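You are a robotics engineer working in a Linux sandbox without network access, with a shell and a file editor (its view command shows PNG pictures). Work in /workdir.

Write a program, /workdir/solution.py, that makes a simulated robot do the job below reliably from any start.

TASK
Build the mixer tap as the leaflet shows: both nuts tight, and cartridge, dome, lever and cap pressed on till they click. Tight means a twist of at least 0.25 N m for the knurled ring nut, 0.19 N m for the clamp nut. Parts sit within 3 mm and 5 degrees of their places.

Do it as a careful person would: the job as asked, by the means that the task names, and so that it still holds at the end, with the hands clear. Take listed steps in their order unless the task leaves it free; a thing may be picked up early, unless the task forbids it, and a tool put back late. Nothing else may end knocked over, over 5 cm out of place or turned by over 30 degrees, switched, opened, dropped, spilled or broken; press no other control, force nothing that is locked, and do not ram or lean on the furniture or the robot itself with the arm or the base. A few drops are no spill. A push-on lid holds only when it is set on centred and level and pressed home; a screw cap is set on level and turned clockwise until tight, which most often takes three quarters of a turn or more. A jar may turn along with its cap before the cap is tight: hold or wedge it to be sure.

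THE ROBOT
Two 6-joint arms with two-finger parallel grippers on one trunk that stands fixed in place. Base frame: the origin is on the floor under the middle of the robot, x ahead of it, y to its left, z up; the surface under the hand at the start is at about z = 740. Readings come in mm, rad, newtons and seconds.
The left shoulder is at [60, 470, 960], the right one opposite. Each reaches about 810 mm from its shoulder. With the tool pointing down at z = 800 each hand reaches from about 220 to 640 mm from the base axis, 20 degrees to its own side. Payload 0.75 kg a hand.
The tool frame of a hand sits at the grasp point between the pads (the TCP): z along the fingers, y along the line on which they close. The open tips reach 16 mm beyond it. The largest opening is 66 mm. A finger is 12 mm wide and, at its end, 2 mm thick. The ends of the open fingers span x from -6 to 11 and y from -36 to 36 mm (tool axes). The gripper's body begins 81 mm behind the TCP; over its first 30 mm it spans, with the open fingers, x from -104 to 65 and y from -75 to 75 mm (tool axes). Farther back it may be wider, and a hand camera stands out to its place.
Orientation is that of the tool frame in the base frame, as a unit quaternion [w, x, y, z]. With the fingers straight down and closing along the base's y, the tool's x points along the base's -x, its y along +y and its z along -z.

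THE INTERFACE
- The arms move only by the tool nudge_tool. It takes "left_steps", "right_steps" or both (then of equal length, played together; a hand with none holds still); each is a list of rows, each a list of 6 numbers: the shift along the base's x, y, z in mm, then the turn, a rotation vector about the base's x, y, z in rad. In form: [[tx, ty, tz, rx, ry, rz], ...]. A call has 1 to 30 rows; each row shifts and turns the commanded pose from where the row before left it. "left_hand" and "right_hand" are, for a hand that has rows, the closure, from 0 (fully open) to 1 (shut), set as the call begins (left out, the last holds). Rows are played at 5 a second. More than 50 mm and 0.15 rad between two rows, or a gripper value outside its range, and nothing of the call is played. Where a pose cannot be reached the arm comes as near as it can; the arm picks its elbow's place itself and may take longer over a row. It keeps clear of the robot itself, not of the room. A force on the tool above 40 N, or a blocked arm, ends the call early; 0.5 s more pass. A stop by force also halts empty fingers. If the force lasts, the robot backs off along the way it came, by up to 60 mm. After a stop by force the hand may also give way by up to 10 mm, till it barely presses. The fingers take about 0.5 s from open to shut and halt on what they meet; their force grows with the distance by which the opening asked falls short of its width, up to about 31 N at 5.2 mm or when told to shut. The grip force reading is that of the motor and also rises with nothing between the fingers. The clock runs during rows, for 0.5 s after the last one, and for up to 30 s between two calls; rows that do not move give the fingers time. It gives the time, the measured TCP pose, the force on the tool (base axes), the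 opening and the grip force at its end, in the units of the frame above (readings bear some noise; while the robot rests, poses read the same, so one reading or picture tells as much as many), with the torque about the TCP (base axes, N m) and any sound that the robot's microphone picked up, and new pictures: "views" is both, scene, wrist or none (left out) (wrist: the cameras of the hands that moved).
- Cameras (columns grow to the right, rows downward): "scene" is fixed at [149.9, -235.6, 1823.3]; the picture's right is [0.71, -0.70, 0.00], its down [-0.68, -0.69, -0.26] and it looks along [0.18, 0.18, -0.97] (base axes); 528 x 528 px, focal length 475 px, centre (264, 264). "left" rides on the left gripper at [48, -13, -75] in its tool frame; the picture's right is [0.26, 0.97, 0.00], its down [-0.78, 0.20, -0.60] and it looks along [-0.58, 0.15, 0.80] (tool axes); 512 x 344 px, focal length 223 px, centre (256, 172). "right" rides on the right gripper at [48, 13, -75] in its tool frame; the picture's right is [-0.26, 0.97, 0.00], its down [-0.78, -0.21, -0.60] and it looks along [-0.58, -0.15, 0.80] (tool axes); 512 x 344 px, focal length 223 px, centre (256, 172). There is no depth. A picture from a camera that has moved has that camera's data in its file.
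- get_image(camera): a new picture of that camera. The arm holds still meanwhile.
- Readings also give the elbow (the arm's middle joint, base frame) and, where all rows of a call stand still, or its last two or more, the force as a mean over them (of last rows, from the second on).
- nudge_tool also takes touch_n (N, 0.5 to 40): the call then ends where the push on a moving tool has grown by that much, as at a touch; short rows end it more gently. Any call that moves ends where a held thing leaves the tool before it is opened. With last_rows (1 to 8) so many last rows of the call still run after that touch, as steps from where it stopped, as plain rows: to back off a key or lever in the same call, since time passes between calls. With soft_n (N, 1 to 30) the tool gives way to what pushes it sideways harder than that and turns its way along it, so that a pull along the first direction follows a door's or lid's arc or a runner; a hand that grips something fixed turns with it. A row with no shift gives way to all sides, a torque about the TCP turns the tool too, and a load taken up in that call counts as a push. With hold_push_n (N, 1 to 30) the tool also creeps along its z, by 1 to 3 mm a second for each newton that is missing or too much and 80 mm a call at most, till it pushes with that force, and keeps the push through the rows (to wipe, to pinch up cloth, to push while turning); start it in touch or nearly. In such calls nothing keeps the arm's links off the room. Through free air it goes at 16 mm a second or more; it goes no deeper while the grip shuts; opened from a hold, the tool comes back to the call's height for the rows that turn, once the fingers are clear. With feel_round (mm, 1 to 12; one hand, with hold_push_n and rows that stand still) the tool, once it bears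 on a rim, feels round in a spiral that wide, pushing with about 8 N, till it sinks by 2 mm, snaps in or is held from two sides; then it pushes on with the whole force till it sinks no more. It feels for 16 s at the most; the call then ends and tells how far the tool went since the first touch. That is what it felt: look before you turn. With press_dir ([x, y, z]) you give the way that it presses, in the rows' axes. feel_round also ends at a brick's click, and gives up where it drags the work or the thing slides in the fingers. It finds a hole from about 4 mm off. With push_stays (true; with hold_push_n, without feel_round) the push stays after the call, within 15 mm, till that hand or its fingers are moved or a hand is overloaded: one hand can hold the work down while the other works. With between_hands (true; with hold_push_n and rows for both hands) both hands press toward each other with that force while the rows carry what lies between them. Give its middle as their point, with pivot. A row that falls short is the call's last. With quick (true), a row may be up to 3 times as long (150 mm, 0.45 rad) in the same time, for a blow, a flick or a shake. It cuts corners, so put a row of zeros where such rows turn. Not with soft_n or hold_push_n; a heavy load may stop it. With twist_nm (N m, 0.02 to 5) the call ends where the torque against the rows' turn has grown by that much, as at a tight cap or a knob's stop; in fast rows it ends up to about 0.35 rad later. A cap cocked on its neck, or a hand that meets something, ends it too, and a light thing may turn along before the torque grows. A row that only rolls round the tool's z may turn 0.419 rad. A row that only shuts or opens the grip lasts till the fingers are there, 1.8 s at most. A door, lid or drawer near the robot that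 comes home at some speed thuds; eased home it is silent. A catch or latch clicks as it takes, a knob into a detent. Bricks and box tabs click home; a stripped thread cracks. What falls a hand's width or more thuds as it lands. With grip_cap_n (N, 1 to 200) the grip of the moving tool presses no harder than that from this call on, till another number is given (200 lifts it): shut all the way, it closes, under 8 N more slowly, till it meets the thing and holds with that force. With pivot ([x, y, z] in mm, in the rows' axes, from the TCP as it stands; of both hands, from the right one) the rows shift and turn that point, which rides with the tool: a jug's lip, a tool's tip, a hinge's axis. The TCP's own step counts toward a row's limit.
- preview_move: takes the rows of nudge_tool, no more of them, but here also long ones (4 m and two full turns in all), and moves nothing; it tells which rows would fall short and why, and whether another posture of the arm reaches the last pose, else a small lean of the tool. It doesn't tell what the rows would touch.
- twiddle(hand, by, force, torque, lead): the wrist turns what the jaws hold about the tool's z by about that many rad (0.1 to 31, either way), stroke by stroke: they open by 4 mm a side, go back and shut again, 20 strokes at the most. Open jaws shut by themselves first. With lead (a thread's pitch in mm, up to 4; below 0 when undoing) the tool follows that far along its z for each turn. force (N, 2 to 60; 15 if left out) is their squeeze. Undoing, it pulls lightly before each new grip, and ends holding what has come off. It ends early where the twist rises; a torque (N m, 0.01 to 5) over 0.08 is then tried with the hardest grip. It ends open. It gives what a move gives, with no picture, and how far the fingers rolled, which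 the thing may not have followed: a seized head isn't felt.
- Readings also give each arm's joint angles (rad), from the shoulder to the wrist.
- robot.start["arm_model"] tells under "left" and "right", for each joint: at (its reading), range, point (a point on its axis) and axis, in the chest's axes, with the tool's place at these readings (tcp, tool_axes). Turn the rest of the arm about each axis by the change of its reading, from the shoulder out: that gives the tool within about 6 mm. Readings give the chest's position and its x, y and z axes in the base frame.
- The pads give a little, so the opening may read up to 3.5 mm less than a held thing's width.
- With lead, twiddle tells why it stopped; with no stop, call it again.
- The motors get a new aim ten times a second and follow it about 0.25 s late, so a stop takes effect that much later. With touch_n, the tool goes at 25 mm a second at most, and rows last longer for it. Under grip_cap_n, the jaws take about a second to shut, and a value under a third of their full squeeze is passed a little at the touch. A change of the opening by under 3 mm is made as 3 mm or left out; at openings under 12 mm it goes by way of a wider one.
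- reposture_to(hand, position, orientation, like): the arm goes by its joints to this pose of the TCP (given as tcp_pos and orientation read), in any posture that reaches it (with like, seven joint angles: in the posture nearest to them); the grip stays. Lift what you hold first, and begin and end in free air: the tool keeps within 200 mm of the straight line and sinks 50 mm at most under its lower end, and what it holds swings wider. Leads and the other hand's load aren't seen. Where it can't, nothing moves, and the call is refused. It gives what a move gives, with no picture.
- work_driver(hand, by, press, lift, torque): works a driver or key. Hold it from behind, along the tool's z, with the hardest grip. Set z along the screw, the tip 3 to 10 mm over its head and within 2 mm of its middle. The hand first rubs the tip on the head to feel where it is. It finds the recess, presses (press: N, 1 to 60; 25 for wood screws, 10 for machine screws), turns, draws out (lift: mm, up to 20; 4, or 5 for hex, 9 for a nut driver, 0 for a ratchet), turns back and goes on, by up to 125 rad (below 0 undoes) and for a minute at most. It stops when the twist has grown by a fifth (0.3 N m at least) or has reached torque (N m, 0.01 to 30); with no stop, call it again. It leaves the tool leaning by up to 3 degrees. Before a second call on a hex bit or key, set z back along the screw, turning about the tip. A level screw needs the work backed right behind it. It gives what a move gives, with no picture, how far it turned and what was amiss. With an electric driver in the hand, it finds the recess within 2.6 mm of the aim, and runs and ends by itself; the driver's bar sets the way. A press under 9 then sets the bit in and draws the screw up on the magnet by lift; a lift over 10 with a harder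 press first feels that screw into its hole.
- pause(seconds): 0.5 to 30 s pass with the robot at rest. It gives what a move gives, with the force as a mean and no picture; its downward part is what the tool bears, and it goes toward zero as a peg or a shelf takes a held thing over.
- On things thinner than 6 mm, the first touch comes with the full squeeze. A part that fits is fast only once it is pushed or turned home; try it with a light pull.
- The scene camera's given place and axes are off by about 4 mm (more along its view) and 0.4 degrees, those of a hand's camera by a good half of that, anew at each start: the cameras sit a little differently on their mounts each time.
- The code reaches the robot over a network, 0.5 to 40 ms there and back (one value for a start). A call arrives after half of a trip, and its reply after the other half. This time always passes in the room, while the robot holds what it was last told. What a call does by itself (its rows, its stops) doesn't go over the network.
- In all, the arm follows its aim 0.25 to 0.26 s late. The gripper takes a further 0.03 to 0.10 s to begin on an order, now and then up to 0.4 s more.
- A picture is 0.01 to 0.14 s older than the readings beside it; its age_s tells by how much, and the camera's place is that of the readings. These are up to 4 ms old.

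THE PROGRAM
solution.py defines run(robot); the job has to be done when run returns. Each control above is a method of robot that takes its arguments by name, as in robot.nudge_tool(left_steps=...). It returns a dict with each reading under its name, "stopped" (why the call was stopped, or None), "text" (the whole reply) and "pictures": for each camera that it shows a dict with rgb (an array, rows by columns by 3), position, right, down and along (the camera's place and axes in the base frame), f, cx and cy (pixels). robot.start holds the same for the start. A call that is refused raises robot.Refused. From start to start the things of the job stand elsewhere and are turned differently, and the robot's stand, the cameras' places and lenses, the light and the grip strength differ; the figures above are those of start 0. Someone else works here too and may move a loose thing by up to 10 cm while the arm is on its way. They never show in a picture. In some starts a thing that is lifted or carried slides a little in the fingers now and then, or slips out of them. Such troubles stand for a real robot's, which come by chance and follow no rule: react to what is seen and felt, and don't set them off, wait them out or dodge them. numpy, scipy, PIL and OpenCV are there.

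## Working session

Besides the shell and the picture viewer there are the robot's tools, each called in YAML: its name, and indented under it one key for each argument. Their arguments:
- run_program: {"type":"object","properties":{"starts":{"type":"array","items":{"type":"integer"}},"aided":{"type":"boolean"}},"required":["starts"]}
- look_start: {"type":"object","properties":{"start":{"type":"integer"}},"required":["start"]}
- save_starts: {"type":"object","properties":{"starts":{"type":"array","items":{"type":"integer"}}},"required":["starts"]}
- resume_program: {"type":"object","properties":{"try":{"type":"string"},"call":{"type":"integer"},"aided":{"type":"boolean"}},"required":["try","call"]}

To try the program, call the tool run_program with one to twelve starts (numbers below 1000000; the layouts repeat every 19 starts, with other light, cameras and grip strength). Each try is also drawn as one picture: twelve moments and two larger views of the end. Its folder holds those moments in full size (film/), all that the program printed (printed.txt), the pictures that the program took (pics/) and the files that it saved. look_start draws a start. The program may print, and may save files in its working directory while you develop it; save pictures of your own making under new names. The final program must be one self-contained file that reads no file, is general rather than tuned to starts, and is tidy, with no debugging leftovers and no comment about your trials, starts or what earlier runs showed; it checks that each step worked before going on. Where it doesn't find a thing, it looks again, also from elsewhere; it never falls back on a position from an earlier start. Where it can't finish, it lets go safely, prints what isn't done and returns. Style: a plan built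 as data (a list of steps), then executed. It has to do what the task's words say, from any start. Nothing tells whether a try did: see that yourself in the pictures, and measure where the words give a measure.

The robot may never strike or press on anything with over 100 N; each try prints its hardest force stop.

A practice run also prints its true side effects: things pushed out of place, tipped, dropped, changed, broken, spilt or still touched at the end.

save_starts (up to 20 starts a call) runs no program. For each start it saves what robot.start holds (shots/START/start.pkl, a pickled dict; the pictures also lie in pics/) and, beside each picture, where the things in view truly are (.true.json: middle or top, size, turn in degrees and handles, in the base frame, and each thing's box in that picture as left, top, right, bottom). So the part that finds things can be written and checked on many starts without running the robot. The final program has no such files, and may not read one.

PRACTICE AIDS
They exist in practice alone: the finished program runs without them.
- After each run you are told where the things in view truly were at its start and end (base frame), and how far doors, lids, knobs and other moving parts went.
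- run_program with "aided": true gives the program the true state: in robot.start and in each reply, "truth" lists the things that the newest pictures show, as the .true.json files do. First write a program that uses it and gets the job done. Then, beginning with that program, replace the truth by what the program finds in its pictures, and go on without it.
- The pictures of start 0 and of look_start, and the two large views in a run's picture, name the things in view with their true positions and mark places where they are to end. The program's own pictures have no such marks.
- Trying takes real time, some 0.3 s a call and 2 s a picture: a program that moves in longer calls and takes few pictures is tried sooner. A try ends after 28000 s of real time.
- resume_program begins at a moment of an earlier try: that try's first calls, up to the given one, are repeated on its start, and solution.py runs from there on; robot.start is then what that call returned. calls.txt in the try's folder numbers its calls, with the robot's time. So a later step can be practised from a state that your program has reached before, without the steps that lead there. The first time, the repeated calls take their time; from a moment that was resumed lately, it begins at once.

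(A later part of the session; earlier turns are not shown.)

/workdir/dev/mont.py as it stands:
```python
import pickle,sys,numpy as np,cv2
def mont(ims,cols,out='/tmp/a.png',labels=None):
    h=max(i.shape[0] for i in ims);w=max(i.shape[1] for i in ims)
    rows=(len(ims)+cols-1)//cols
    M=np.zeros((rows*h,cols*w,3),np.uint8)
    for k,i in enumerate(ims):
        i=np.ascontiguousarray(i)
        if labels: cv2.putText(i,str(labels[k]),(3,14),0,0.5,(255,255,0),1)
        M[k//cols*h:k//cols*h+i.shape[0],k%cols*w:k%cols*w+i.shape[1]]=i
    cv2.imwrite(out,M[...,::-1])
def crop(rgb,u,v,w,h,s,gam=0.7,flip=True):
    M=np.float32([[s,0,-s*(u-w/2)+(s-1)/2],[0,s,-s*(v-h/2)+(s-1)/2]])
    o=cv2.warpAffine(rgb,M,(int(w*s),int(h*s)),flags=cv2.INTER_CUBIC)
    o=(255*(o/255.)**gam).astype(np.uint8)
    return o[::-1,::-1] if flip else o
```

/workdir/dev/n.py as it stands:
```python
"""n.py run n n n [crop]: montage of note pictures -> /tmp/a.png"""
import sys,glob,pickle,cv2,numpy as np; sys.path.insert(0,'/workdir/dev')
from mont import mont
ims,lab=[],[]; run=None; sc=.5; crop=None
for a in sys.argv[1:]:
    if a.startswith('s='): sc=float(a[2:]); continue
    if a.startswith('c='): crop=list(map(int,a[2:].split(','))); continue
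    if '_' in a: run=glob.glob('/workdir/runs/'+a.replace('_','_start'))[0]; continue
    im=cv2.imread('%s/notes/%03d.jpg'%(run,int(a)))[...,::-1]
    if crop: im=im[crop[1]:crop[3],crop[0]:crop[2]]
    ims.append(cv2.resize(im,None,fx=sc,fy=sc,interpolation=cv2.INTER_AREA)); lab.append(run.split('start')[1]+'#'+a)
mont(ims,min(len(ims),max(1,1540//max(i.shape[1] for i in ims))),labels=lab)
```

```bash
cd /workdir; cat src/k_bench.py
```

```text
# ---------------------------------------------------------------- the bench: what is where, and moving over it

# Views of the whole workplace by the left arm (the right arm's are mirrored): aim on the board, bearing, lean.
SURVEY = ((0, 170, 0, -10), (130, 190, 35, 0), (0, 320, 40, -10), (-30, 290, 90, -10), (120, 250, -10, 0), (-130, 290, 0, -25),
          (0, 200, -90, -10), (-120, 90, -60, -20), (-170, 0, -85, -10), (25, 0, -45, 0), (-60, -100, -70, 10))


@dataclass(eq=False)
class Load:
    thing: Thing
    grasp: Grasp
    pose: Pose      # of the part, in the tool frame


class Bench:
    def __init__(self, robot):
        self.robot = robot
        self.arms = [Arm(robot, hand) for hand in HANDS]
        self.arms[0].fellow, self.arms[1].fellow = self.arms[::-1]
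        self.board = self.body = None       # the body's shape grows with each part that is fitted
        self.loose, self.last_seen = [], {}

    @property
    def known(self):
        return [self.board, self.body] + self.loose

    @property
    def ground(self):
        return self.bare.plus([Thing("body", SHAPES["body"], self.body.pose)])

    def relief(self, without=None, margin=4):
        return self.fixed.plus([thing for thing in self.known[1:] if thing is not without], margin)

    # ---- moving

    def park(self, arm):
        rest = Pose([250, math.copysign(450, arm.linkage.shoulder[1]), 1050], DOWN)
        if arm.pose.gap(rest)[0] > 40:
            if self.board is None:
                arm.go(arm.sweep(rest))
            else:
                self.travel(arm, rest, park=False)

    @staticmethod
    def bulk(arm):
        """Points on the gripper and on what it holds, in the tool frame."""
        points = gripper(round(arm.opening))[0][::2]
        return np.r_[points, arm.load.pose(arm.load.thing.shape.surface(8))] if arm.load else points

    def way(self, arm, goal):
        """The angles along a way to a pose in the open that stays as low as what is under it allows."""
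        points, relief = self.bulk(arm), self.relief(arm.load and arm.load.thing, 14)
        direct = arm.sweep(goal, 0.5)
        lifts, count = np.zeros(len(direct)), np.arange(len(direct))
        falls = 11 * np.maximum(0, abs(count - count[:, None]) - 1)
        for _ in range(8):
            path = [arm.raised(q, lift) for q, lift in zip(direct, lifts)]
            lack = np.array([relief.lift(arm.pose_at(q)(points)) + 14 for q in path])
            if lack.max() <= 0:
                break
            lifts = np.maximum(lifts, (np.where(lack > 0, lifts + lack + 3, 0) - falls).max(1))
        up, down = ([arm.raised(direct[end], lift) for lift in np.arange(lifts[end], 0, -11)] for end in (0, -1))
        return up[::-1], path[1:], down[1:] + direct[-1:]

    def travel(self, arm, goal, park=True):
        """Takes the tool to a pose in the open; at half the pace if it holds something."""
        if park:
            self.park(arm.fellow)
        legs = [leg[::-1][::1 if arm.load else 2][::-1] for leg in self.way(arm, goal)]
        arm.go([q for leg in legs for q in leg + leg[-1:]])
        arm.check_place(arm.pose_at(legs[-1][-1]), 30)

    # ---- looking

    def view(self, arm, aim, yaw, lean=-10, height=260):
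        """A picture of a place, from above. Returns none if the arm cannot get there."""
        relief = self.relief(arm.load and arm.load.thing, 20)
        for lean, lift in itertools.product(range(lean, 45, 5), (0, 40, 80)):
            R = facing(yaw, lean)
            ray = R @ about(Y, -20) @ Z
            tool = Pose(aim + ray * (height + lift) / ray[2] - R @ [48, 0, -75], R)
            if arm.reaches(tool, 15) and relief.lift(tool(self.bulk(arm))) < -22:
                self.travel(arm, tool)
                return [arm.look()]
        return []

    def look_over(self, arm):
        side = np.sign(arm.linkage.shoulder[1])
        return sum((self.view(arm, self.board.pose([x, y * side, 0]), yaw * side, lean) for x, y, yaw, lean in SURVEY), [])

    def nearest(self, place):
        """The arm that is busy with a part, or else the one that is nearer to a place."""
        return min(self.arms, key=lambda arm: (arm.load is None, norm(place - arm.linkage.shoulder)))

    def look_round(self, place, views=((-50, -10), (0, 5), (50, -10), (0, -20))):
        arm, aim = self.nearest(place), np.r_[place[:2], BOARD_Z]
        return sum((self.view(arm, aim, arm.azimuth(aim) + turn_by, lean) for turn_by, lean in views), [])

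    def find_board(self):
        """Finds the board from the scene camera. Till more is known, keeps well clear of all on it and behind it."""
        for arm in self.arms:
            self.park(arm)
        board = Thing("board", BOARD, Pose([430, 0, BOARD_Z]))
        scene = Picture(self.robot.get_image(camera="scene")["pictures"]["scene"])
        if seek(board, [scene], grid(steps(-200, 200, 8), steps(-280, 280, 10), [0]), range(-30, 31, 3), 2.0) < 0.3:
            raise Trouble("the board is not in sight")
        self.board, self.body = board, Thing("body", SHAPES["body"], board.pose @ Pose([25, 0, 0]))
        self.bare = bare_ground(board.pose)
        behind = board.pose.inv(self.bare.places)[..., 0] - 135
        self.fixed = Relief(board.pose, np.float32(np.clip(TABLE_Z + behind * LEAFLET_SLOPE, 885, 1020)))

    def survey(self, names):
        """Looks over everything with both hands' cameras, calibrates the arms on the board, and finds the parts."""
        pictures = []
        for arm in self.arms:
            views, things = self.look_over(arm), [self.board, self.body]
            rough_calibration(arm.calibration, views, things)
            calibrate(arm.calibration, views, things, [], (16, 12, 8, 6))
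            share = calibrate(arm.calibration, views, things[:1], things[1:], (4, 3, 2, 2))
            NOTE("calibrated", arm.hand, len(views), share, np.degrees(arm.calibration.values[:6]), arm.calibration.values[6:9], self.body.pose.p)
            if share < 0.45:
                arm.calibration.values[:] = 0
                raise Trouble(f"the {arm.hand} camera's pictures do not fit the board")
            arm.gains = white_balance(views, self.board)
            for picture in views:
                picture.balance(arm.gains)
                picture.mask_fingers(picture.tool, arm.opening)
            pictures += views
        haze = Haze(pictures, self.ground)
        leaflet, table = find_leaflet(haze), find_table(haze)
        aside = abs(self.board.pose.inv(self.bare.places)[..., 1])
        self.table = table * (widened(leaflet, 3) < TABLE_Z + 1) * (aside < 430)
        self.loose = find_parts(names, pictures, haze, self.table * (haze.ground.heights < 800), self.known[:2])
        parts = Relief(self.board.pose).plus(self.loose, 14).heights > TABLE_Z
        clutter = (haze.shares[BARE, :6].max(0) < 0.3) & ~parts & (widened(self.bare.heights, 8) < BOARD_Z)
        clutter = widened(widened(clutter * np.uint8(table | (aside > 380)), -4), 8) * 21 + (1 - table) * 2 + 60 * (aside > HIGH[1] - 4)
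        trunk = TRUNK_Z * (self.bare.places[..., 0] < TRUNK_X + max(arm.calibration.values[6] for arm in self.arms))
        self.fixed = Relief(self.board.pose, np.float32(np.max([self.bare.heights, widened(leaflet, 6), TABLE_Z + clutter, trunk], axis=0)))
        NOTE("found", survey=(self, pictures, haze))

    def lose(self, thing, place):
        self.loose.remove(thing)
        self.last_seen[thing.name] = place

    def search(self, name):
        """Looks for a part again: about the place where it was, then everywhere."""
        near = self.last_seen.pop(name, None)
        for everywhere in (False, True)[near is None:]:
            pictures = sum((self.look_over(arm) for arm in self.arms), []) if everywhere else self.look_round(near)
            if pictures:
                haze = Haze(pictures, self.ground)
                free = self.table * (haze.ground.heights < 800)
                if not everywhere:
                    free = free * (norm((self.bare.places - near)[..., :2]) < 190)
                found = find_parts([name], pictures, haze, free, self.known)
                self.loose += found
                NOTE("searched", name, everywhere, [(t.centre, angle(t.pose.z, Z)) for t in found], survey=(self, pictures, haze))
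                if found:
                    return found[0]
        raise Trouble(f"the {name} is not in sight")

    def see_again(self, thing, picture):
        """Corrects a loose part's pose from a close picture. Returns whether it is still about there."""
        seen = Thing(thing.name, thing.shape, thing.pose)
        spread = (3, 3, 0.1, 0.05, 0.05, 3) if lies_flat(thing) else (2, 2, 1, 1.5, 1.5, 2)
        share = fit(seen, [picture], spread, (9, 6, 4, 3, 2), [other for other in self.known if other is not thing])
        NOTE("see", thing.name, share, seen.pose.p - thing.pose.p, np.degrees(turn_of(seen.pose.R @ thing.pose.R.T)), pic=(picture, [seen]))
        if share > 0.27:
            thing.pose = right_way_up(seen, picture) if thing.name == "cap" else seen.pose
        else:
            self.lose(thing, thing.centre)
        return share > 0.27

    def see_body(self, pictures):
        """Corrects the tap's pose; its yaw only if the plate shows. Returns whether it is still about there."""
        seen, loads = Thing("body", self.body.shape, self.body.pose), [arm.load.thing for arm in self.arms if arm.load]
        outlines = [picture.expect(seen, loads) for picture in pictures]
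        plate = sum(weights[norm((points - seen.pose.p)[:, :2]) > 50].sum() for points, *_, weights, _ in outlines)
        share = fit(seen, pictures, (4, 4, 0.01, 0.001, 0.001, 3 if plate > 30 else 0.01), (7, 4, 3, 2), loads)
        NOTE("body", share, "plate", plate, seen.pose.p - self.body.pose.p, bearing(seen.pose.R[:, 0]), pic=(pictures[0], [seen]))
        if share > 0.3:
            self.body.pose = seen.pose
        return share > 0.3

    def find_body(self):
        """Takes a good look at the tap, and seeks it round about if it has moved. Returns the pictures."""
        pictures = []
        for views in (((-40, -10), (40, -10)), ((0, -20), (-80, -10), (80, -10))):
            pictures += self.look_round(self.body.pose([-30, 0, 0]), views)
            if pictures and self.see_body(pictures):
                return pictures
            seen = Thing("body", self.body.shape, self.body.pose)
            if pictures and seek(seen, pictures, grid(steps(-110, 110, 5), steps(-110, 110, 5), [0]), range(-44, 45, 4), 3.0) > 0.38:
                NOTE("sought body", seen.pose.p - self.body.pose.p, bearing(seen.pose.R[:, 0]), pic=(pictures[0], [seen]))
                self.body.pose = seen.pose
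                return pictures
        raise Trouble("the tap is not in sight")

    @staticmethod
    def holds(arm):
        width = arm.load.grasp.pinch.width
        return abs(arm.opening - width) < min(3.5, width * 0.6)

    def see_load(self, arm, picture):
        """Checks that the part is still in the hand, and sees how it sits there."""
        load = arm.load
        if not self.holds(arm):
            raise Trouble(f"the {load.thing.name} has slipped out of the {arm.hand} hand")
        load.thing.pose = picture.tool @ load.pose
        seen = Thing(load.thing.name, load.thing.shape, load.thing.pose)
        share = fit_in_hand(seen, picture, load.grasp.pinch.aside > 0, [self.body])
        NOTE("load", seen.name, arm.opening, share, (picture.tool.inv @ seen.pose).p - load.pose.p, np.degrees(turn_of(seen.pose.R @ load.thing.pose.R.T)) @ picture.tool.R, pic=(picture, [seen]))
        if share > 0.35:
            load.thing.pose, load.pose = seen.pose, picture.tool.inv @ seen.pose

    # ---- picking up and setting down

    @staticmethod
    def picks(arm, thing, relief, kinds, spare=8):
        """The grasps of these kinds with which an arm can take a part where it lies, each with its cost."""
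        if norm(thing.centre - arm.linkage.shoulder) > 830:
            return
        for grasp in (grasp for kind in kinds for grasp in grasps(thing.name)[kind]):
            if thing.pose.R[2] @ grasp.tool.z > -0.55:
                continue
            tool, opening = thing.pose @ grasp.tool, grasp.pinch.opening
            if (arm.spare(tool) > spare and all(clears(relief, backed(tool, back), opening) for back in (0, 20, 42))
                    and clears(relief, backed(tool, 42), 66) and arm.reaches(tool, spare) and arm.reaches(backed(tool, 42), 0)):
                cramped = sum(not clears(relief, tool.shifted(5 * way), opening) for way in (X, -X, Y, -Y))
                roll, stretched = abs(math.degrees(arm.angles(tool)[5])), max(0, 18 - arm.spare(tool)) * 0.8
                yield 0.5 * slant(tool) + 40 * abs(tool.R[2, 1]) + 3 * cramped + max(0, roll - 60) / 15 + stretched, arm, grasp

    def pick(self, arm, thing, grasp):
        """Takes a part up. Returns False, with the hand empty, if it no longer lies where it did."""
        before, opening = thing.pose, grasp.pinch.opening
        NOTE("pick", arm.hand, thing.name, grasp.kind, thing.centre, "tilt", angle(thing.pose.z, Z), "slant", slant(thing.pose @ grasp.tool))
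        arm.open(66)
        self.travel(arm, backed(thing.pose @ grasp.tool, 42))
        if not self.see_again(thing, arm.look()):
            return False
        tool = thing.pose @ grasp.tool
        if thing.pose.gap(before)[0] > 7 or not arm.reaches(tool, -1):
            return False
        arm.open(opening)
        self.approach(arm, tool)
        held, touch = arm.pose.inv @ thing.pose, grasp.tool(Z * TIP)
        NOTE("at", arm.pose.p - tool.p, arm.force)
        arm.shut()
        if thing.name not in POINTED:
            held = held.turned(swing(held.R @ grasp.tool.R[:, 1], Y), held(touch))
        arm.load = Load(thing, grasp, held.shifted(-Y * held(touch)[1]))
        if not self.holds(arm):
            raise Trouble(f"the fingers closed to {arm.opening:.0f} mm on the {thing.name}")
        twin = TWINS.get(thing.name)
        if twin and abs(arm.opening - PINCHES[twin][0].width) < abs(arm.opening - grasp.pinch.width) - 0.6:
            self.let_go(arm)
            for other in self.loose:
                other.name = TWINS.get(other.name, other.name)
                other.shape = SHAPES[other.name]
            return False
        arm.move(arm.drawn_in(arm.pose.shifted(Z * 24), min(10, arm.spare(tool))), 6)
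        return True

    @staticmethod
    def approach(arm, tool):
        tip = Z * TIP
        arm.go(arm.line(backed(tool, 22), 8) + arm.line(backed(tool, 12), 5, backed(tool, 22)))
        arm.settle(backed(tool, 12), 1.0, tip, height=0.15 + slant(tool) / 60)
        arm.move(tool, 4)
        arm.settle(tool, 1.1, tip, 4, height=0.8)
        arm.check_place(tool, 5)

    def set_down(self, arm, planned, rest):
        """Puts the part in the hand down, with the tool about in its planned pose, so that it comes to lie in the pose `rest`."""
        load = arm.load
        thing, release = load.thing, planned @ load.grasp.tool.inv
        NOTE("set down", thing.name, rest.p, "tilt", angle(rest.z, Z), "slant", slant(planned))
        self.travel(arm, arm.drawn_in(planned.shifted(Z * 22)))
        self.see_load(arm, arm.look())
        tool = release @ load.pose.inv
        if not (arm.reaches(tool, 3) and clears(self.relief(thing), tool.shifted(Z * 3), load.grasp.pinch.opening)):
            tool = planned.shifted(Z * self.ground.lift((planned @ load.pose)(thing.shape.surface(4))))
        arm.move(tool.shifted(Z * 7), 5)
        arm.settle(tool.shifted(Z * 7), 1.5, load.pose.p, 3)
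        arm.follow(arm.line(tool.shifted(-Z), 2.5), free=False)
        NOTE("down", (arm.pose @ load.pose).p - release.p, arm.force)
        arm.check_place(tool, 18)
        self.let_go(arm)
        thing.pose = rest.shifted((thing.centre - release(thing.shape.centre)) * [1, 1, 0])
        self.see_again(thing, arm.look())

    @staticmethod
    def let_go(arm, clear=None):
        """Opens the fingers without a push on the part, and draws them back, or to the pose `clear`."""
        load, arm.load = arm.load, None
        arm.relax()
        load.thing.pose = arm.pose @ load.pose
        arm.open(load.grasp.pinch.opening)
        goal = clear or arm.drawn_in(backed(arm.pose, 42))
        if arm.follow(arm.line(goal, 8)):
            arm.move(goal, 8)
        arm.open(66)

    def rests(self, name, stance, relief, room):
        """The poses in which a part could be set down with room around it."""
        rest, level = stances(name)[stance], np.maximum(widened(relief.heights, room), widened(self.bare.heights, 6))
        level[(level > widened(self.bare.heights, -6)) | (level > BOARD_Z)] = np.nan
        places = self.bare.places[::6, ::6][np.isfinite(level[::6, ::6])]
        for yaw in range(0, 360, 360 if stance == "upright" and name not in POINTED else 15):
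            turned = Pose(R=self.board.pose.R @ about(Z, yaw)) @ rest
            under = level.take(relief.cells(turned(SHAPES[name].surface(12)) + places[:, None]))
            for place in places[np.all(under == places[:, 2:], axis=1)]:
                yield turned.shifted(place)

    def ways_down(self, thing, picks, stance, relief, good, rooms=(14, 4, 0), most=2000):
        """Ways to set a part down in a stance, at a place that is `good`, after one of the picks: arm, grasp, tool, pose.

        They come cheapest first, one for each arm and kind of grasp. Of the places with room, `most` are tried.
        """
        best = {(arm, grasp.kind): (cost, grasp) for cost, arm, grasp in sorted(picks, key=lambda pick: -pick[0])}
        inside = cv2.distanceTransform(np.uint8(self.table), cv2.DIST_L2, 3) * Relief.CELL
        verdict = functools.cache(lambda rest: good(Thing(thing.name, thing.shape, rest)))
        for room in rooms:
            ways = [(arm, variant, *best[arm, variant.kind]) for arm in self.arms for variant in set_down_grasps(thing.name, stance)
                    if (arm, variant.kind) in best]
            rests = list(self.rests(thing.name, stance, relief, room)) if ways else []
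            if not rests:
                continue
            rests = [rests[k] for k in np.random.default_rng(0).permutation(len(rests))[:most]]
            origins, axes = np.array([rest.p for rest in rests]), np.array([rest.R for rest in rests])
            centres = origins + axes @ thing.shape.centre
            toll = norm(centres - thing.centre) / 60 + np.interp(inside.take(relief.cells(centres)), (0, 55, 110), (18, 4, 0))
            toll += 9 * ((norm(centres - thing.centre) < 10) & (axes[:, :, 2] @ thing.pose.z > 0.99))
            costs = np.empty((len(ways), len(rests)), np.float32)
            for row, (arm, variant, cost, _) in zip(costs, ways):
                reach = norm(origins + axes @ backed(variant.tool, arm.linkage.hand).p - arm.linkage.shoulder)
                roll = (axes @ variant.tool.R[:, 0] * unit(origins - arm.linkage.shoulder)).sum(1)
                row[:] = (cost + toll + 0.3 * slant(rests[0] @ variant.tool) + 2 * roll
                          + np.where((reach < arm.linkage.upper + arm.linkage.fore - 20) & (reach > 220), 0, np.inf))
            for index in np.argsort(costs, None)[:min(np.isfinite(costs).sum(), 200000)].tolist():
                (arm, variant, _, grasp), rest = ways[index // len(rests)], rests[index % len(rests)]
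                if (arm, grasp.kind) in best and verdict(rest):
                    tool = rest @ variant.tool
                    if all(clears(relief, pose, opening) and arm.reaches(pose)
                           for pose, opening in ((tool, min(66, grasp.pinch.opening + 6)), (backed(tool, 42), 66))):
                        del best[arm, grasp.kind]
                        yield arm, grasp, tool, rest
```

```bash
cd /workdir; grep -n "heard" runs/04[2-4]_*/log.txt | grep -v snap | cut -c1-200 | head -40; echo; cat src/f_fit.py; cat src/c_models.py
```

```text
runs/042_start100/log.txt:48:358.9    !! heard: thud None 
runs/042_start100/log.txt:107:548.7    !! heard: thud None 
runs/042_start100/log.txt:301:1440.8    !! heard: pop None 
runs/042_start109/log.txt:183:895.4    !! heard: thud stopped in row 6 (right hand): the held thing left the tool; the commanded pose is now the measured one 
runs/042_start113/log.txt:38:280.8    !! heard: thud None 
runs/042_start95/log.txt:31:226.5    !! heard: thud None 
runs/044_start116/log.txt:342:1634.9    !! heard: pop None 
runs/044_start128/log.txt:45:329.8    !! heard: thud None 
runs/044_start131/log.txt:31:241.5    !! heard: thud None 



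# ---------------------------------------------------------------- fitting models to pictures

ON_A_SURFACE = (15, 15, 0.01, 0.001, 0.001, 15)   # how far a pose may be off: x, y, z in mm, turns about them in degrees


def stiffness(spread):
    return np.diag(1 / np.r_[spread[:3], np.radians(spread[3:])] ** 2)


def nudged(pose, step):
    return Pose(pose.p + step[:3], turn(step[3:]) @ pose.R)


def offset(pose, origin):
    return np.r_[pose.p - origin.p, turn_of(pose.R @ origin.R.T)]


def agreement(picture, edges, within=0.9):
    """The weight of the matched edges that lie on the model's outline."""
    miss = picture.misfit(edges.points, edges, 1)[0]
    return (edges.weights * np.exp(-(miss / within) ** 4)).sum()


def fit(thing, pictures, spread, spans=(6, 4, 3, 2), others=(), guess=None):
    """Moves a thing onto its edges in the pictures. Returns the share of its outline that was found there."""
    guess = thing.pose if guess is None else guess
    prior = spread if np.ndim(spread) == 2 else stiffness(spread)
    for span in spans:
        matched, back = [(p, p.match(thing, span, others)) for p in pictures], thing.pose.inv
        local = [back(edges.points) for _, edges in matched]
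        for _ in range(3):
            normal, push = prior.copy(), -prior @ offset(thing.pose, guess)
            for (picture, edges), points in zip(matched, local):
                edges.points = thing.pose(points)
                miss, weight, pull = picture.misfit(edges.points, edges, max(0.4, span * 0.2))
                slopes = np.c_[pull, np.cross(edges.points - thing.pose.p, pull)]
                normal += slopes.T @ (slopes * weight[:, None])
                push += slopes.T @ (weight * miss)
            thing.pose = nudged(thing.pose, np.linalg.solve(normal, push))
    for (_, edges), points in zip(matched, local):
        edges.points = thing.pose(points)
    return sum(agreement(*m) for m in matched) / (sum(edges.sought for _, edges in matched) + 3)


def calibrate(calibration, pictures, fixed, loose, spans):
    """Adjusts a calibration, and the loose things with it, till the pictures' edges fit. Returns the share that does."""
    count, things = len(calibration.values), fixed + loose
    guesses, size = [thing.pose for thing in loose], len(calibration.values) + 6 * len(loose)
    slots = {thing: slice(count + 6 * k, count + 6 * k + 6) for k, thing in enumerate(loose)}
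    for span in spans:
        matched = [(p, t, p.match(t, span, things)) for p in pictures for t in things]
        local = [thing.pose.inv(edges.points) for _, thing, edges in matched]
        for _ in range(3):
            normal, push = np.zeros((size, size)), np.zeros(size)
            normal[:count, :count] = np.diag(calibration.SPREAD ** -2.0)
            push[:count] = -calibration.values / calibration.SPREAD ** 2
            for (thing, slot), guess in zip(slots.items(), guesses):
                normal[slot, slot] = stiffness(ON_A_SURFACE)
                push[slot] = -normal[slot, slot] @ offset(thing.pose, guess)
            for (picture, thing, edges), points in zip(matched, local):
                edges.points = thing.pose(points)
                miss, weight, pull = picture.misfit(edges.points, edges, max(0.4, span * 0.2))
                slopes = np.zeros((len(miss), size))
                slopes[:, :count] = calibration.slopes(picture, edges.points, pull)
                if thing in slots:
                    slopes[:, slots[thing]] = np.c_[pull, np.cross(edges.points - thing.pose.p, pull)]
                normal += slopes.T @ (slopes * weight[:, None])
                push += slopes.T @ (weight * miss)
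            step = np.linalg.solve(normal, push)
            calibration.values = calibration.values + step[:count]
            for thing, slot in slots.items():
                thing.pose = nudged(thing.pose, step[slot])
            for picture in pictures:
                calibration.place(picture)
    return sum(agreement(p, edges) for p, _, edges in matched) / (sum(edges.sought for *_, edges in matched) + 3)


def rough_calibration(calibration, pictures, things):
    """Tries the wrist's joint zeros on a grid, for the best fit of the things' outlines in blurred pictures."""
    degrees = np.arange(-7.5, 7.6, 1.5)
    zeros = np.radians(grid(degrees, degrees, degrees[1:-1] * 1.3))
    scores = -0.5 * ((zeros / calibration.SPREAD[3:6]) ** 2).sum(1) * 0.1
    for picture in pictures:
        axes, pivots, _ = calibration.linkage.chain(picture.angles)
        turns = Rotation.from_rotvec(zeros @ axes[3:]).as_matrix()
        for thing in things:
            points, _, normals, _, weights, rows = picture.expect(thing)
            moved = np.einsum("nj,hjk->hnk", points - pivots[4], turns) + pivots[4]
            rise = picture.rise(3.0, picture.project(moved), normals, thing.shape.wires[rows, 12:15])
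            scores += (np.clip(rise * 25, 0, 1) * weights).sum(1)
    calibration.values[3:6] = zeros[scores.argmax()]
    for picture in pictures:
        calibration.place(picture)


# ---------------------------------------------------------------- the board and the tap's parts
# Each part's frame has its origin in the middle of its foot and z up, as it sits on the tap.

TABLE_Z, BOARD_Z = 740.0, 756.0
SLAB = Block((-105, -340, -16), (105, 340, 0))
RAILS = [Block((x - 34, y + dy - 3.5, 0), (x + 34, y + dy + 3.5, 7))
         for x, y in ((-50, 125), (-50, 210), (50, 210)) for dy in (-12, 12)]
RESTS = [Block((46, -325, 0), (78, -293, 21)), Block((-81, -301, 0), (-55, -283, 14))]
BOARD = Shape(frame(SLAB, DARK, 2.5, 8) + sum((frame(b, WOOD, 0.5) for b in RAILS + RESTS), []), [SLAB] + RAILS + RESTS)
PLATE = Block((-60, -75, 0), (60, 75, 14))
PIPE = np.array([(-27, 0, 27.5), (-202, 0, 50.3)])

SHAPES = {
    "body": Shape(frame(PLATE, BRIGHT, 1.0, 5, CREASE, False) + flanks((0, 0, 16), (0, 0, 100), 22, BRASS)
                  + rim(17.7, 127.6, IN, TOP, ANY, CREASE) + rim(20.2, 127.6, OUT, TOP, BRASS),
                  [PLATE, Tube(0, 22, 14, 97), Tube(17.7, 22, 97, 112), Tube(17.7, 20.2, 112, 128)], (0, 0, 20)),
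    "base seal": Shape(rim(28, 5, OUT, TOP, DARK, radius=0.8) + rim(28, 0, OUT, FOOT, DARK, radius=0.8)
                       + rim(23, 5, IN, TOP, DARK, radius=1.2) + rim(23, 0, IN, FOOT, DARK, radius=1.2),
                       [Tube(23, 28, 0, 5)], (0, 0, 2.5)),
    "base ring": Shape(rim(22.7, 12, IN, TOP, METAL, CREASE) + rim(29.5, 10, OUT, TOP, METAL, CREASE),
                       [Tube(22.7, 29.5, 0, 10), Tube(22.7, 27, 10, 12)], (0, 0, 5.5)),
    "slide ring": Shape(rim(27.5, 7, OUT, TOP, BRIGHT) + rim(27.4, 0.2, OUT, FOOT, BRIGHT)
                        + rim(23, 6.7, IN, TOP, BRIGHT) + rim(23.1, 0.8, IN, FOOT, BRIGHT),
                        [Tube(23, 27.5, 0, 7)], (0, 0, 3.5)),
    "spout": Shape(rim(22.6, 55.5, IN, TOP, METAL, CREASE) + rim(28, 55.7, OUT, TOP, METAL, CREASE)
                   + faint(rim(28, 0, OUT, FOOT, ANY, CREASE) + rim(22.6, 0, IN, FOOT, ANY, CREASE))
                   + flanks((0, 0, 2), (0, 0, 54), 23, METAL) + flanks(*PIPE, 9.5, METAL)
                   + posed(rim(11.3, 0, OUT, TOP, METAL), Pose(PIPE[1], swing(Z, PIPE[1] - PIPE[0])))
                   + flanks((-186, 0, 36), (-186, 0, 22), 10, ANY),
                   [Tube(22.6, 28, 0, 56), rod(*PIPE, 11.5), rod((-186, 0, 46), (-186, 0, 21), 11.5)], (-60, 0, 33)),
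    "ring nut": Shape(rim(23, 11.7, IN, TOP, METAL, CREASE) + rim(27.9, 11.7, OUT, TOP, METAL, CREASE),
                      [Tube(23, 27.9, 0, 12)], (0, 0, 6)),
    "cartridge": Shape(flanks((0, 0, 2), (0, 0, 36), 17.5, BLUE) + rim(17.5, 0.5, OUT, FOOT, BLUE, radius=1)
                       + rim(17.5, 36.8, OUT, TOP, BLUE, radius=1) + rim(12, 49.7, OUT, TOP, BRIGHT, radius=1)
                       + flanks((0, 0, 40), (0, 0, 49), 12, BRIGHT)
                       + flanks((0, 0, 53), (0, 0, 67), 4.4, BRASS) + rim(4.4, 68.5, OUT, TOP, BRASS),
                       [Tube(0, 17.5, 0, 38), Tube(0, 12, 38, 50.5), Tube(0, 4.4, 50.5, 69)], (0, 0, 24)),
    "clamp nut": Shape(rim(24.7, 20.3, OUT, TOP, BRASS, CREASE, 1) + rim(12.3, 21, IN, TOP, BRASS, CREASE)
                       + rim(24.5, 0.3, OUT, FOOT, BRASS, CREASE) + rim(21, 0, IN, FOOT, BRASS, CREASE),
                       [Tube(21, 24.5, 0, 18), Tube(12.3, 24.5, 18, 21)], (0, 0, 13)),
    "limiter ring": Shape(rim(16, 8, OUT, TOP, RED) + rim(15.7, 0, OUT, FOOT, RED)
                          + rim(12.3, 8, IN, TOP, RED) + rim(12.7, 0.6, IN, FOOT, RED), [Tube(12.4, 16, 0, 8)], (0, 0, 4)),
    "dome": Shape(rim(16.4, 32, IN, TOP, METAL, CREASE) + rim(28, 24.8, OUT, TOP, METAL, CREASE)
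                  + faint(rim(28, 0, OUT, FOOT, ANY, CREASE) + rim(25, 0, IN, FOOT, ANY, CREASE)),
                  [Tube(25, 28, 0, 25), Tube(16.4, 25, 25, 28), Tube(16.4, 20, 28, 32)], (0, 0, 17)),
    "lever": Shape(rim(21.9, 19.5, OUT, TOP, METAL, CREASE) + rim(7.8, 25.7, OUT, TOP, ANY, CREASE)
                   + faint(rim(22, 0, OUT, FOOT, ANY, CREASE))
                   + line((-25, 9, 19.6), (-108, 9, 19.6), Y, Z, METAL, CREASE)
                   + line((-25, -9, 19.6), (-108, -9, 19.6), -Y, Z, METAL, CREASE)
                   + line((-110, -8, 19.6), (-110, 8, 19.6), -X, Z, METAL, CREASE),
                   [Tube(0, 22, 0, 20), Tube(0, 7.8, 20, 27), Block((-110, -9, 14), (-20, 9, 20))], (-16, 0, 12)),
    "cap": Shape(rim(12.1, 10.2, OUT, TOP, DARK, radius=1) + rim(12, 0, OUT, FOOT, DARK)
                 + rim(8.6, 0, IN, FOOT, ANY, CREASE) + flanks((0, 0, 1), (0, 0, 9), 12, DARK),
                 [Tube(8.6, 12, 0, 7), Tube(0, 12, 7, 10.5)], (0, 0, 6)),
}
POINTED = ("spout", "lever")      # the other parts are round
EITHER_WAY_UP = ("base seal", "slide ring", "ring nut", "limiter ring")


def joined(tap, name, height):
    """The shape of the tap with one more part on it. Of the added edges only those of coloured parts are relied on."""
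    shape, seat = SHAPES[name], Pose(Z * height)
    coloured = shape.wires[abs(norm(shape.wires[:, 12:15]) - 1) < 0.01]
    return Shape([tap.wires] + posed([coloured], seat), tap.solids + [Placed(shape, seat)], tap.centre)
```

```bash
cd /workdir; ls runs/044_start116 | head -50; tail -30 runs/044_start116/trace.txt | cut -c1-260; python3 dev/n.py 044_116 s=0.7 94 96 99 104 109 110
```

```text
calls.txt
film
film.png
log.txt
m0.pkl
m1.pkl
m10.pkl
m11.pkl
m12.pkl
m13.pkl
m14.pkl
m15.pkl
m16.pkl
m17.pkl
m18.pkl
m19.pkl
m2.pkl
m20.pkl
m21.pkl
m22.pkl
m23.pkl
m3.pkl
m4.pkl
m5.pkl
m6.pkl
m7.pkl
m8.pkl
m9.pkl
notes
pics
printed.txt
solution.py
trace.txt
1586.8 r look<set_down<put_aside n1 [519.2 -209.1 798.6] sp32  lead [0.1 -1.5 1.2 -0.5 -0.7 2.3] off [0.2 0.6 -3.9] F[1.8 0.4 3.6] w23 
1588.5 r follow<go<move n5 [519.8 -209.9 782.4] sp28 miss [0.4 -0.4 0.4] dq [-0.1 0.2 -0.4 0.2 0.4 -0.2] lead [0.4 -1.8 1.0 -0.9 -0.8 2.5] off [0.2 0.6 -3.9] F[-14.2 -7.6 2.7] w23 
1590.1 r follow<set_down<put_aside n5 [519.4 -210.0 773.5] sp28 miss [0.0 -0.6 -0.5] dq [-0.1 0.3 -0.4 0.1 0.4 -0.0] lead [0.4 -2.0 2.0 -0.9 -1.5 2.5] off [0.3 0.6 -4.0] F[-1.4 -1.5 2.2] w23 
1591.0 r relax<let_go<set_down n2 [519.4 -210.6 772.0] sp29  lead [0.2 -2.5 0.9 -0.4 -0.5 2.2] off [0.3 0.6 -4.0] F[6.9 3.5 -2.1] w23 
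1592.9 r open<let_go<set_down n3 [519.8 -210.0 772.7] sp28  lead [0.2 -2.6 1.1 -0.6 -0.7 2.3] off [0.3 0.6 -4.0] F[4.9 1.8 0.4] w43 
1594.8 r follow<let_go<set_down n7 [526.0 -206.5 810.1] sp18 miss [-0.7 -0.4 -3.9] dq [0.0 0.3 0.1 -0.1 -0.2 -0.1] lead [0.2 -3.7 0.8 -0.5 -0.5 2.3] off [0.3 0.6 -4.0] F[0.7 0.4 -5.9] w43 
1596.6 r open<let_go<set_down n3 [525.8 -206.8 808.9] sp19  lead [0.2 -3.5 0.2 -0.5 0.0 2.3] off [0.3 0.6 -4.0] F[9.6 5.0 -0.8] w66 
1597.4 r look<set_down<put_aside n1 [525.7 -206.8 808.8] sp19  lead [0.2 -3.4 0.1 -0.5 0.1 2.3] off [0.3 0.6 -4.0] F[10.7 6.1 0.6] w66 
1600.9 r follow<go<travel n13 [522.4 -203.9 817.1] sp28 miss [1.1 0.2 1.8] dq [0.0 0.3 -0.9 -0.2 0.7 0.1] lead [0.2 -2.3 2.4 -0.2 -1.9 2.1] off [0.3 0.6 -4.0] F[-2.3 -2.2 2.7] w66 
1601.7 r look<pick<bring n1 [522.4 -203.9 816.9] sp28  lead [0.2 -2.3 2.4 -0.2 -1.8 2.1] off [0.3 0.6 -4.1] F[-0.7 -0.4 1.9] w66 
1603.1 r open<pick<bring n3 [521.8 -204.1 813.9] sp29  lead [0.1 -2.2 1.7 -0.2 -1.1 2.2] off [0.3 0.6 -4.1] F[5.7 3.8 1.9] w43 
1605.0 r follow<go<approach n7 [519.3 -207.2 788.0] sp36 miss [0.6 1.4 2.2] dq [0.1 -0.2 -0.0 0.1 -0.1 -0.1] lead [-0.2 -1.9 2.1 -0.1 -1.4 2.2] off [0.3 0.6 -4.1] F[2.3 1.1 2.9] w43 
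1606.0 r follow<settle<approach n2 [518.9 -209.4 784.6] sp37 miss [0.0 -1.0 -0.3] dq [-0.1 -0.2 0.5 -0.0 -0.4 -0.1] lead [-0.1 -1.7 1.6 -0.3 -1.1 2.3] off [0.3 0.6 -4.1] F[0.0 0.1 1.7] w43 
1607.3 r follow<go<move n4 [517.6 -210.6 773.5] sp38 miss [-0.0 -0.2 -0.5] dq [0.0 0.1 -0.1 -0.2 0.1 -0.0] lead [-0.2 -1.9 2.0 0.1 -1.5 2.3] off [0.3 0.6 -4.1] F[2.0 1.8 2.4] w43 
1609.1 r shut<pick<bring n5 [517.1 -210.8 772.4] sp38  lead [-0.1 -2.1 2.2 -0.1 -1.7 2.0] off [0.3 0.6 -4.1] F[-3.6 -1.6 5.3] w23 
1610.8 r follow<go<move n6 [516.8 -211.0 793.1] sp36 miss [-0.3 -0.2 -3.3] dq [0.0 0.6 -0.5 0.0 0.3 -0.2] lead [-0.1 -3.9 1.6 -0.2 -1.3 2.2] off [0.3 0.6 -4.1] F[2.1 1.9 -4.9] w23 
1619.6 r follow<go<travel n37 [488.8 -92.8 968.5] sp14 miss [1.1 0.2 -2.0] dq [0.0 0.2 0.1 -0.3 -0.3 0.4] lead [-0.2 -2.5 -0.4 0.9 0.6 1.5] off [0.4 0.6 -4.1] F[16.5 16.0 3.0] w23 
1620.3 r look<bring<press_on n1 [488.8 -92.8 968.6] sp14  lead [-0.2 -2.5 -0.4 0.9 0.5 1.5] off [0.3 0.7 -4.1] F[15.6 15.4 4.0] w23 
1625.2 r follow<go<move n20 [484.8 -93.3 964.8] sp78 miss [0.8 0.0 -0.7] dq [-0.1 0.1 -0.1 0.1 -0.1 -0.1] lead [-0.1 -2.7 0.1 0.9 0.0 0.9] off [0.3 0.7 -4.1] F[10.5 11.8 -0.2] w23 
1626.2 r follow<settle<bring n2 [484.1 -93.7 964.5] sp80 miss [-0.3 -0.7 -0.0] dq [-0.0 -0.2 0.5 -0.2 -0.3 0.0] lead [-0.1 -2.5 -0.4 1.3 0.4 0.6] off [0.3 0.7 -4.2] F[10.3 10.7 0.4] w23 
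1627.8 r follow<lead_down<press_on n5 [484.4 -93.0 953.8] sp82 miss [0.3 0.3 0.3] dq [-0.0 0.1 -0.3 0.2 0.2 -0.6] lead [-0.1 -1.2 0.3 0.8 -0.3 1.4] off [0.3 0.7 -4.2] F[-0.1 -0.5 3.9] w23 
1629.3 r bear_down<press_on<do n5 [484.2 -92.4 952.6] sp82  lead [-0.3 -0.5 0.4 1.5 0.3 1.3] off [0.3 0.7 -4.2] F[-6.7 -6.6 7.9] w23 
1630.8 r bear_down<press_on<do n5 [482.3 -92.5 945.8] sp82  lead [-0.3 -0.3 0.3 1.6 0.6 1.1] off [0.3 0.7 -4.2] F[1.6 1.4 11.0] w23 
1632.4 r bear_down<press_on<do n5 [482.8 -92.8 945.0] sp82  lead [-0.2 0.1 0.8 2.0 0.6 1.1] off [0.3 0.7 -4.2] F[-3.8 -5.0 13.5] w23 
1634.0 r bear_down<press_on<do n5 [482.8 -93.0 944.9] sp82  lead [-0.2 0.7 1.1 2.3 0.7 1.1] off [0.3 0.7 -4.2] F[-3.0 -3.5 17.3] w23 heard: snap
1634.9 r relax<let_go<leave_on n2 [483.0 -92.7 945.0] sp82  lead [-0.2 -1.8 -0.4 1.0 0.3 0.9] off [0.3 0.7 -4.2] F[-0.2 -0.1 2.3] w23 heard: pop
1636.2 r open<let_go<leave_on n3 [483.2 -92.7 945.5] sp81  lead [-0.3 -1.9 -0.3 1.2 0.2 0.8] off [0.3 0.7 -4.2] F[-0.2 0.1 -2.5] w43 
1637.8 r follow<let_go<leave_on n5 [482.8 -93.3 975.6] sp72 miss [-0.1 -0.2 -0.9] dq [0.0 0.1 0.1 -0.1 -0.0 -0.3] lead [-0.2 -2.6 -1.0 1.3 0.5 1.0] off [0.3 0.7 -4.2] F[0.8 -0.7 -5.4] w43 
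1640.0 r open<let_go<leave_on n3 [482.8 -93.3 975.9] sp72  lead [-0.3 -2.5 -1.1 1.4 0.6 0.7] off [0.3 0.7 -4.2] F[1.5 1.8 1.0] w66 
1649.3 r follow<go<travel n22 [249.7 -448.9 1050.9] sp249 miss [-0.3 1.1 0.9] dq [0.3 -0.4 0.1 -0.0 -0.2 0.2] lead [-0.1 -1.3 -0.5 -0.3 0.9 2.3] off [0.3 0.7 -4.2] F[5.5 1.3 2.4] w66 
```

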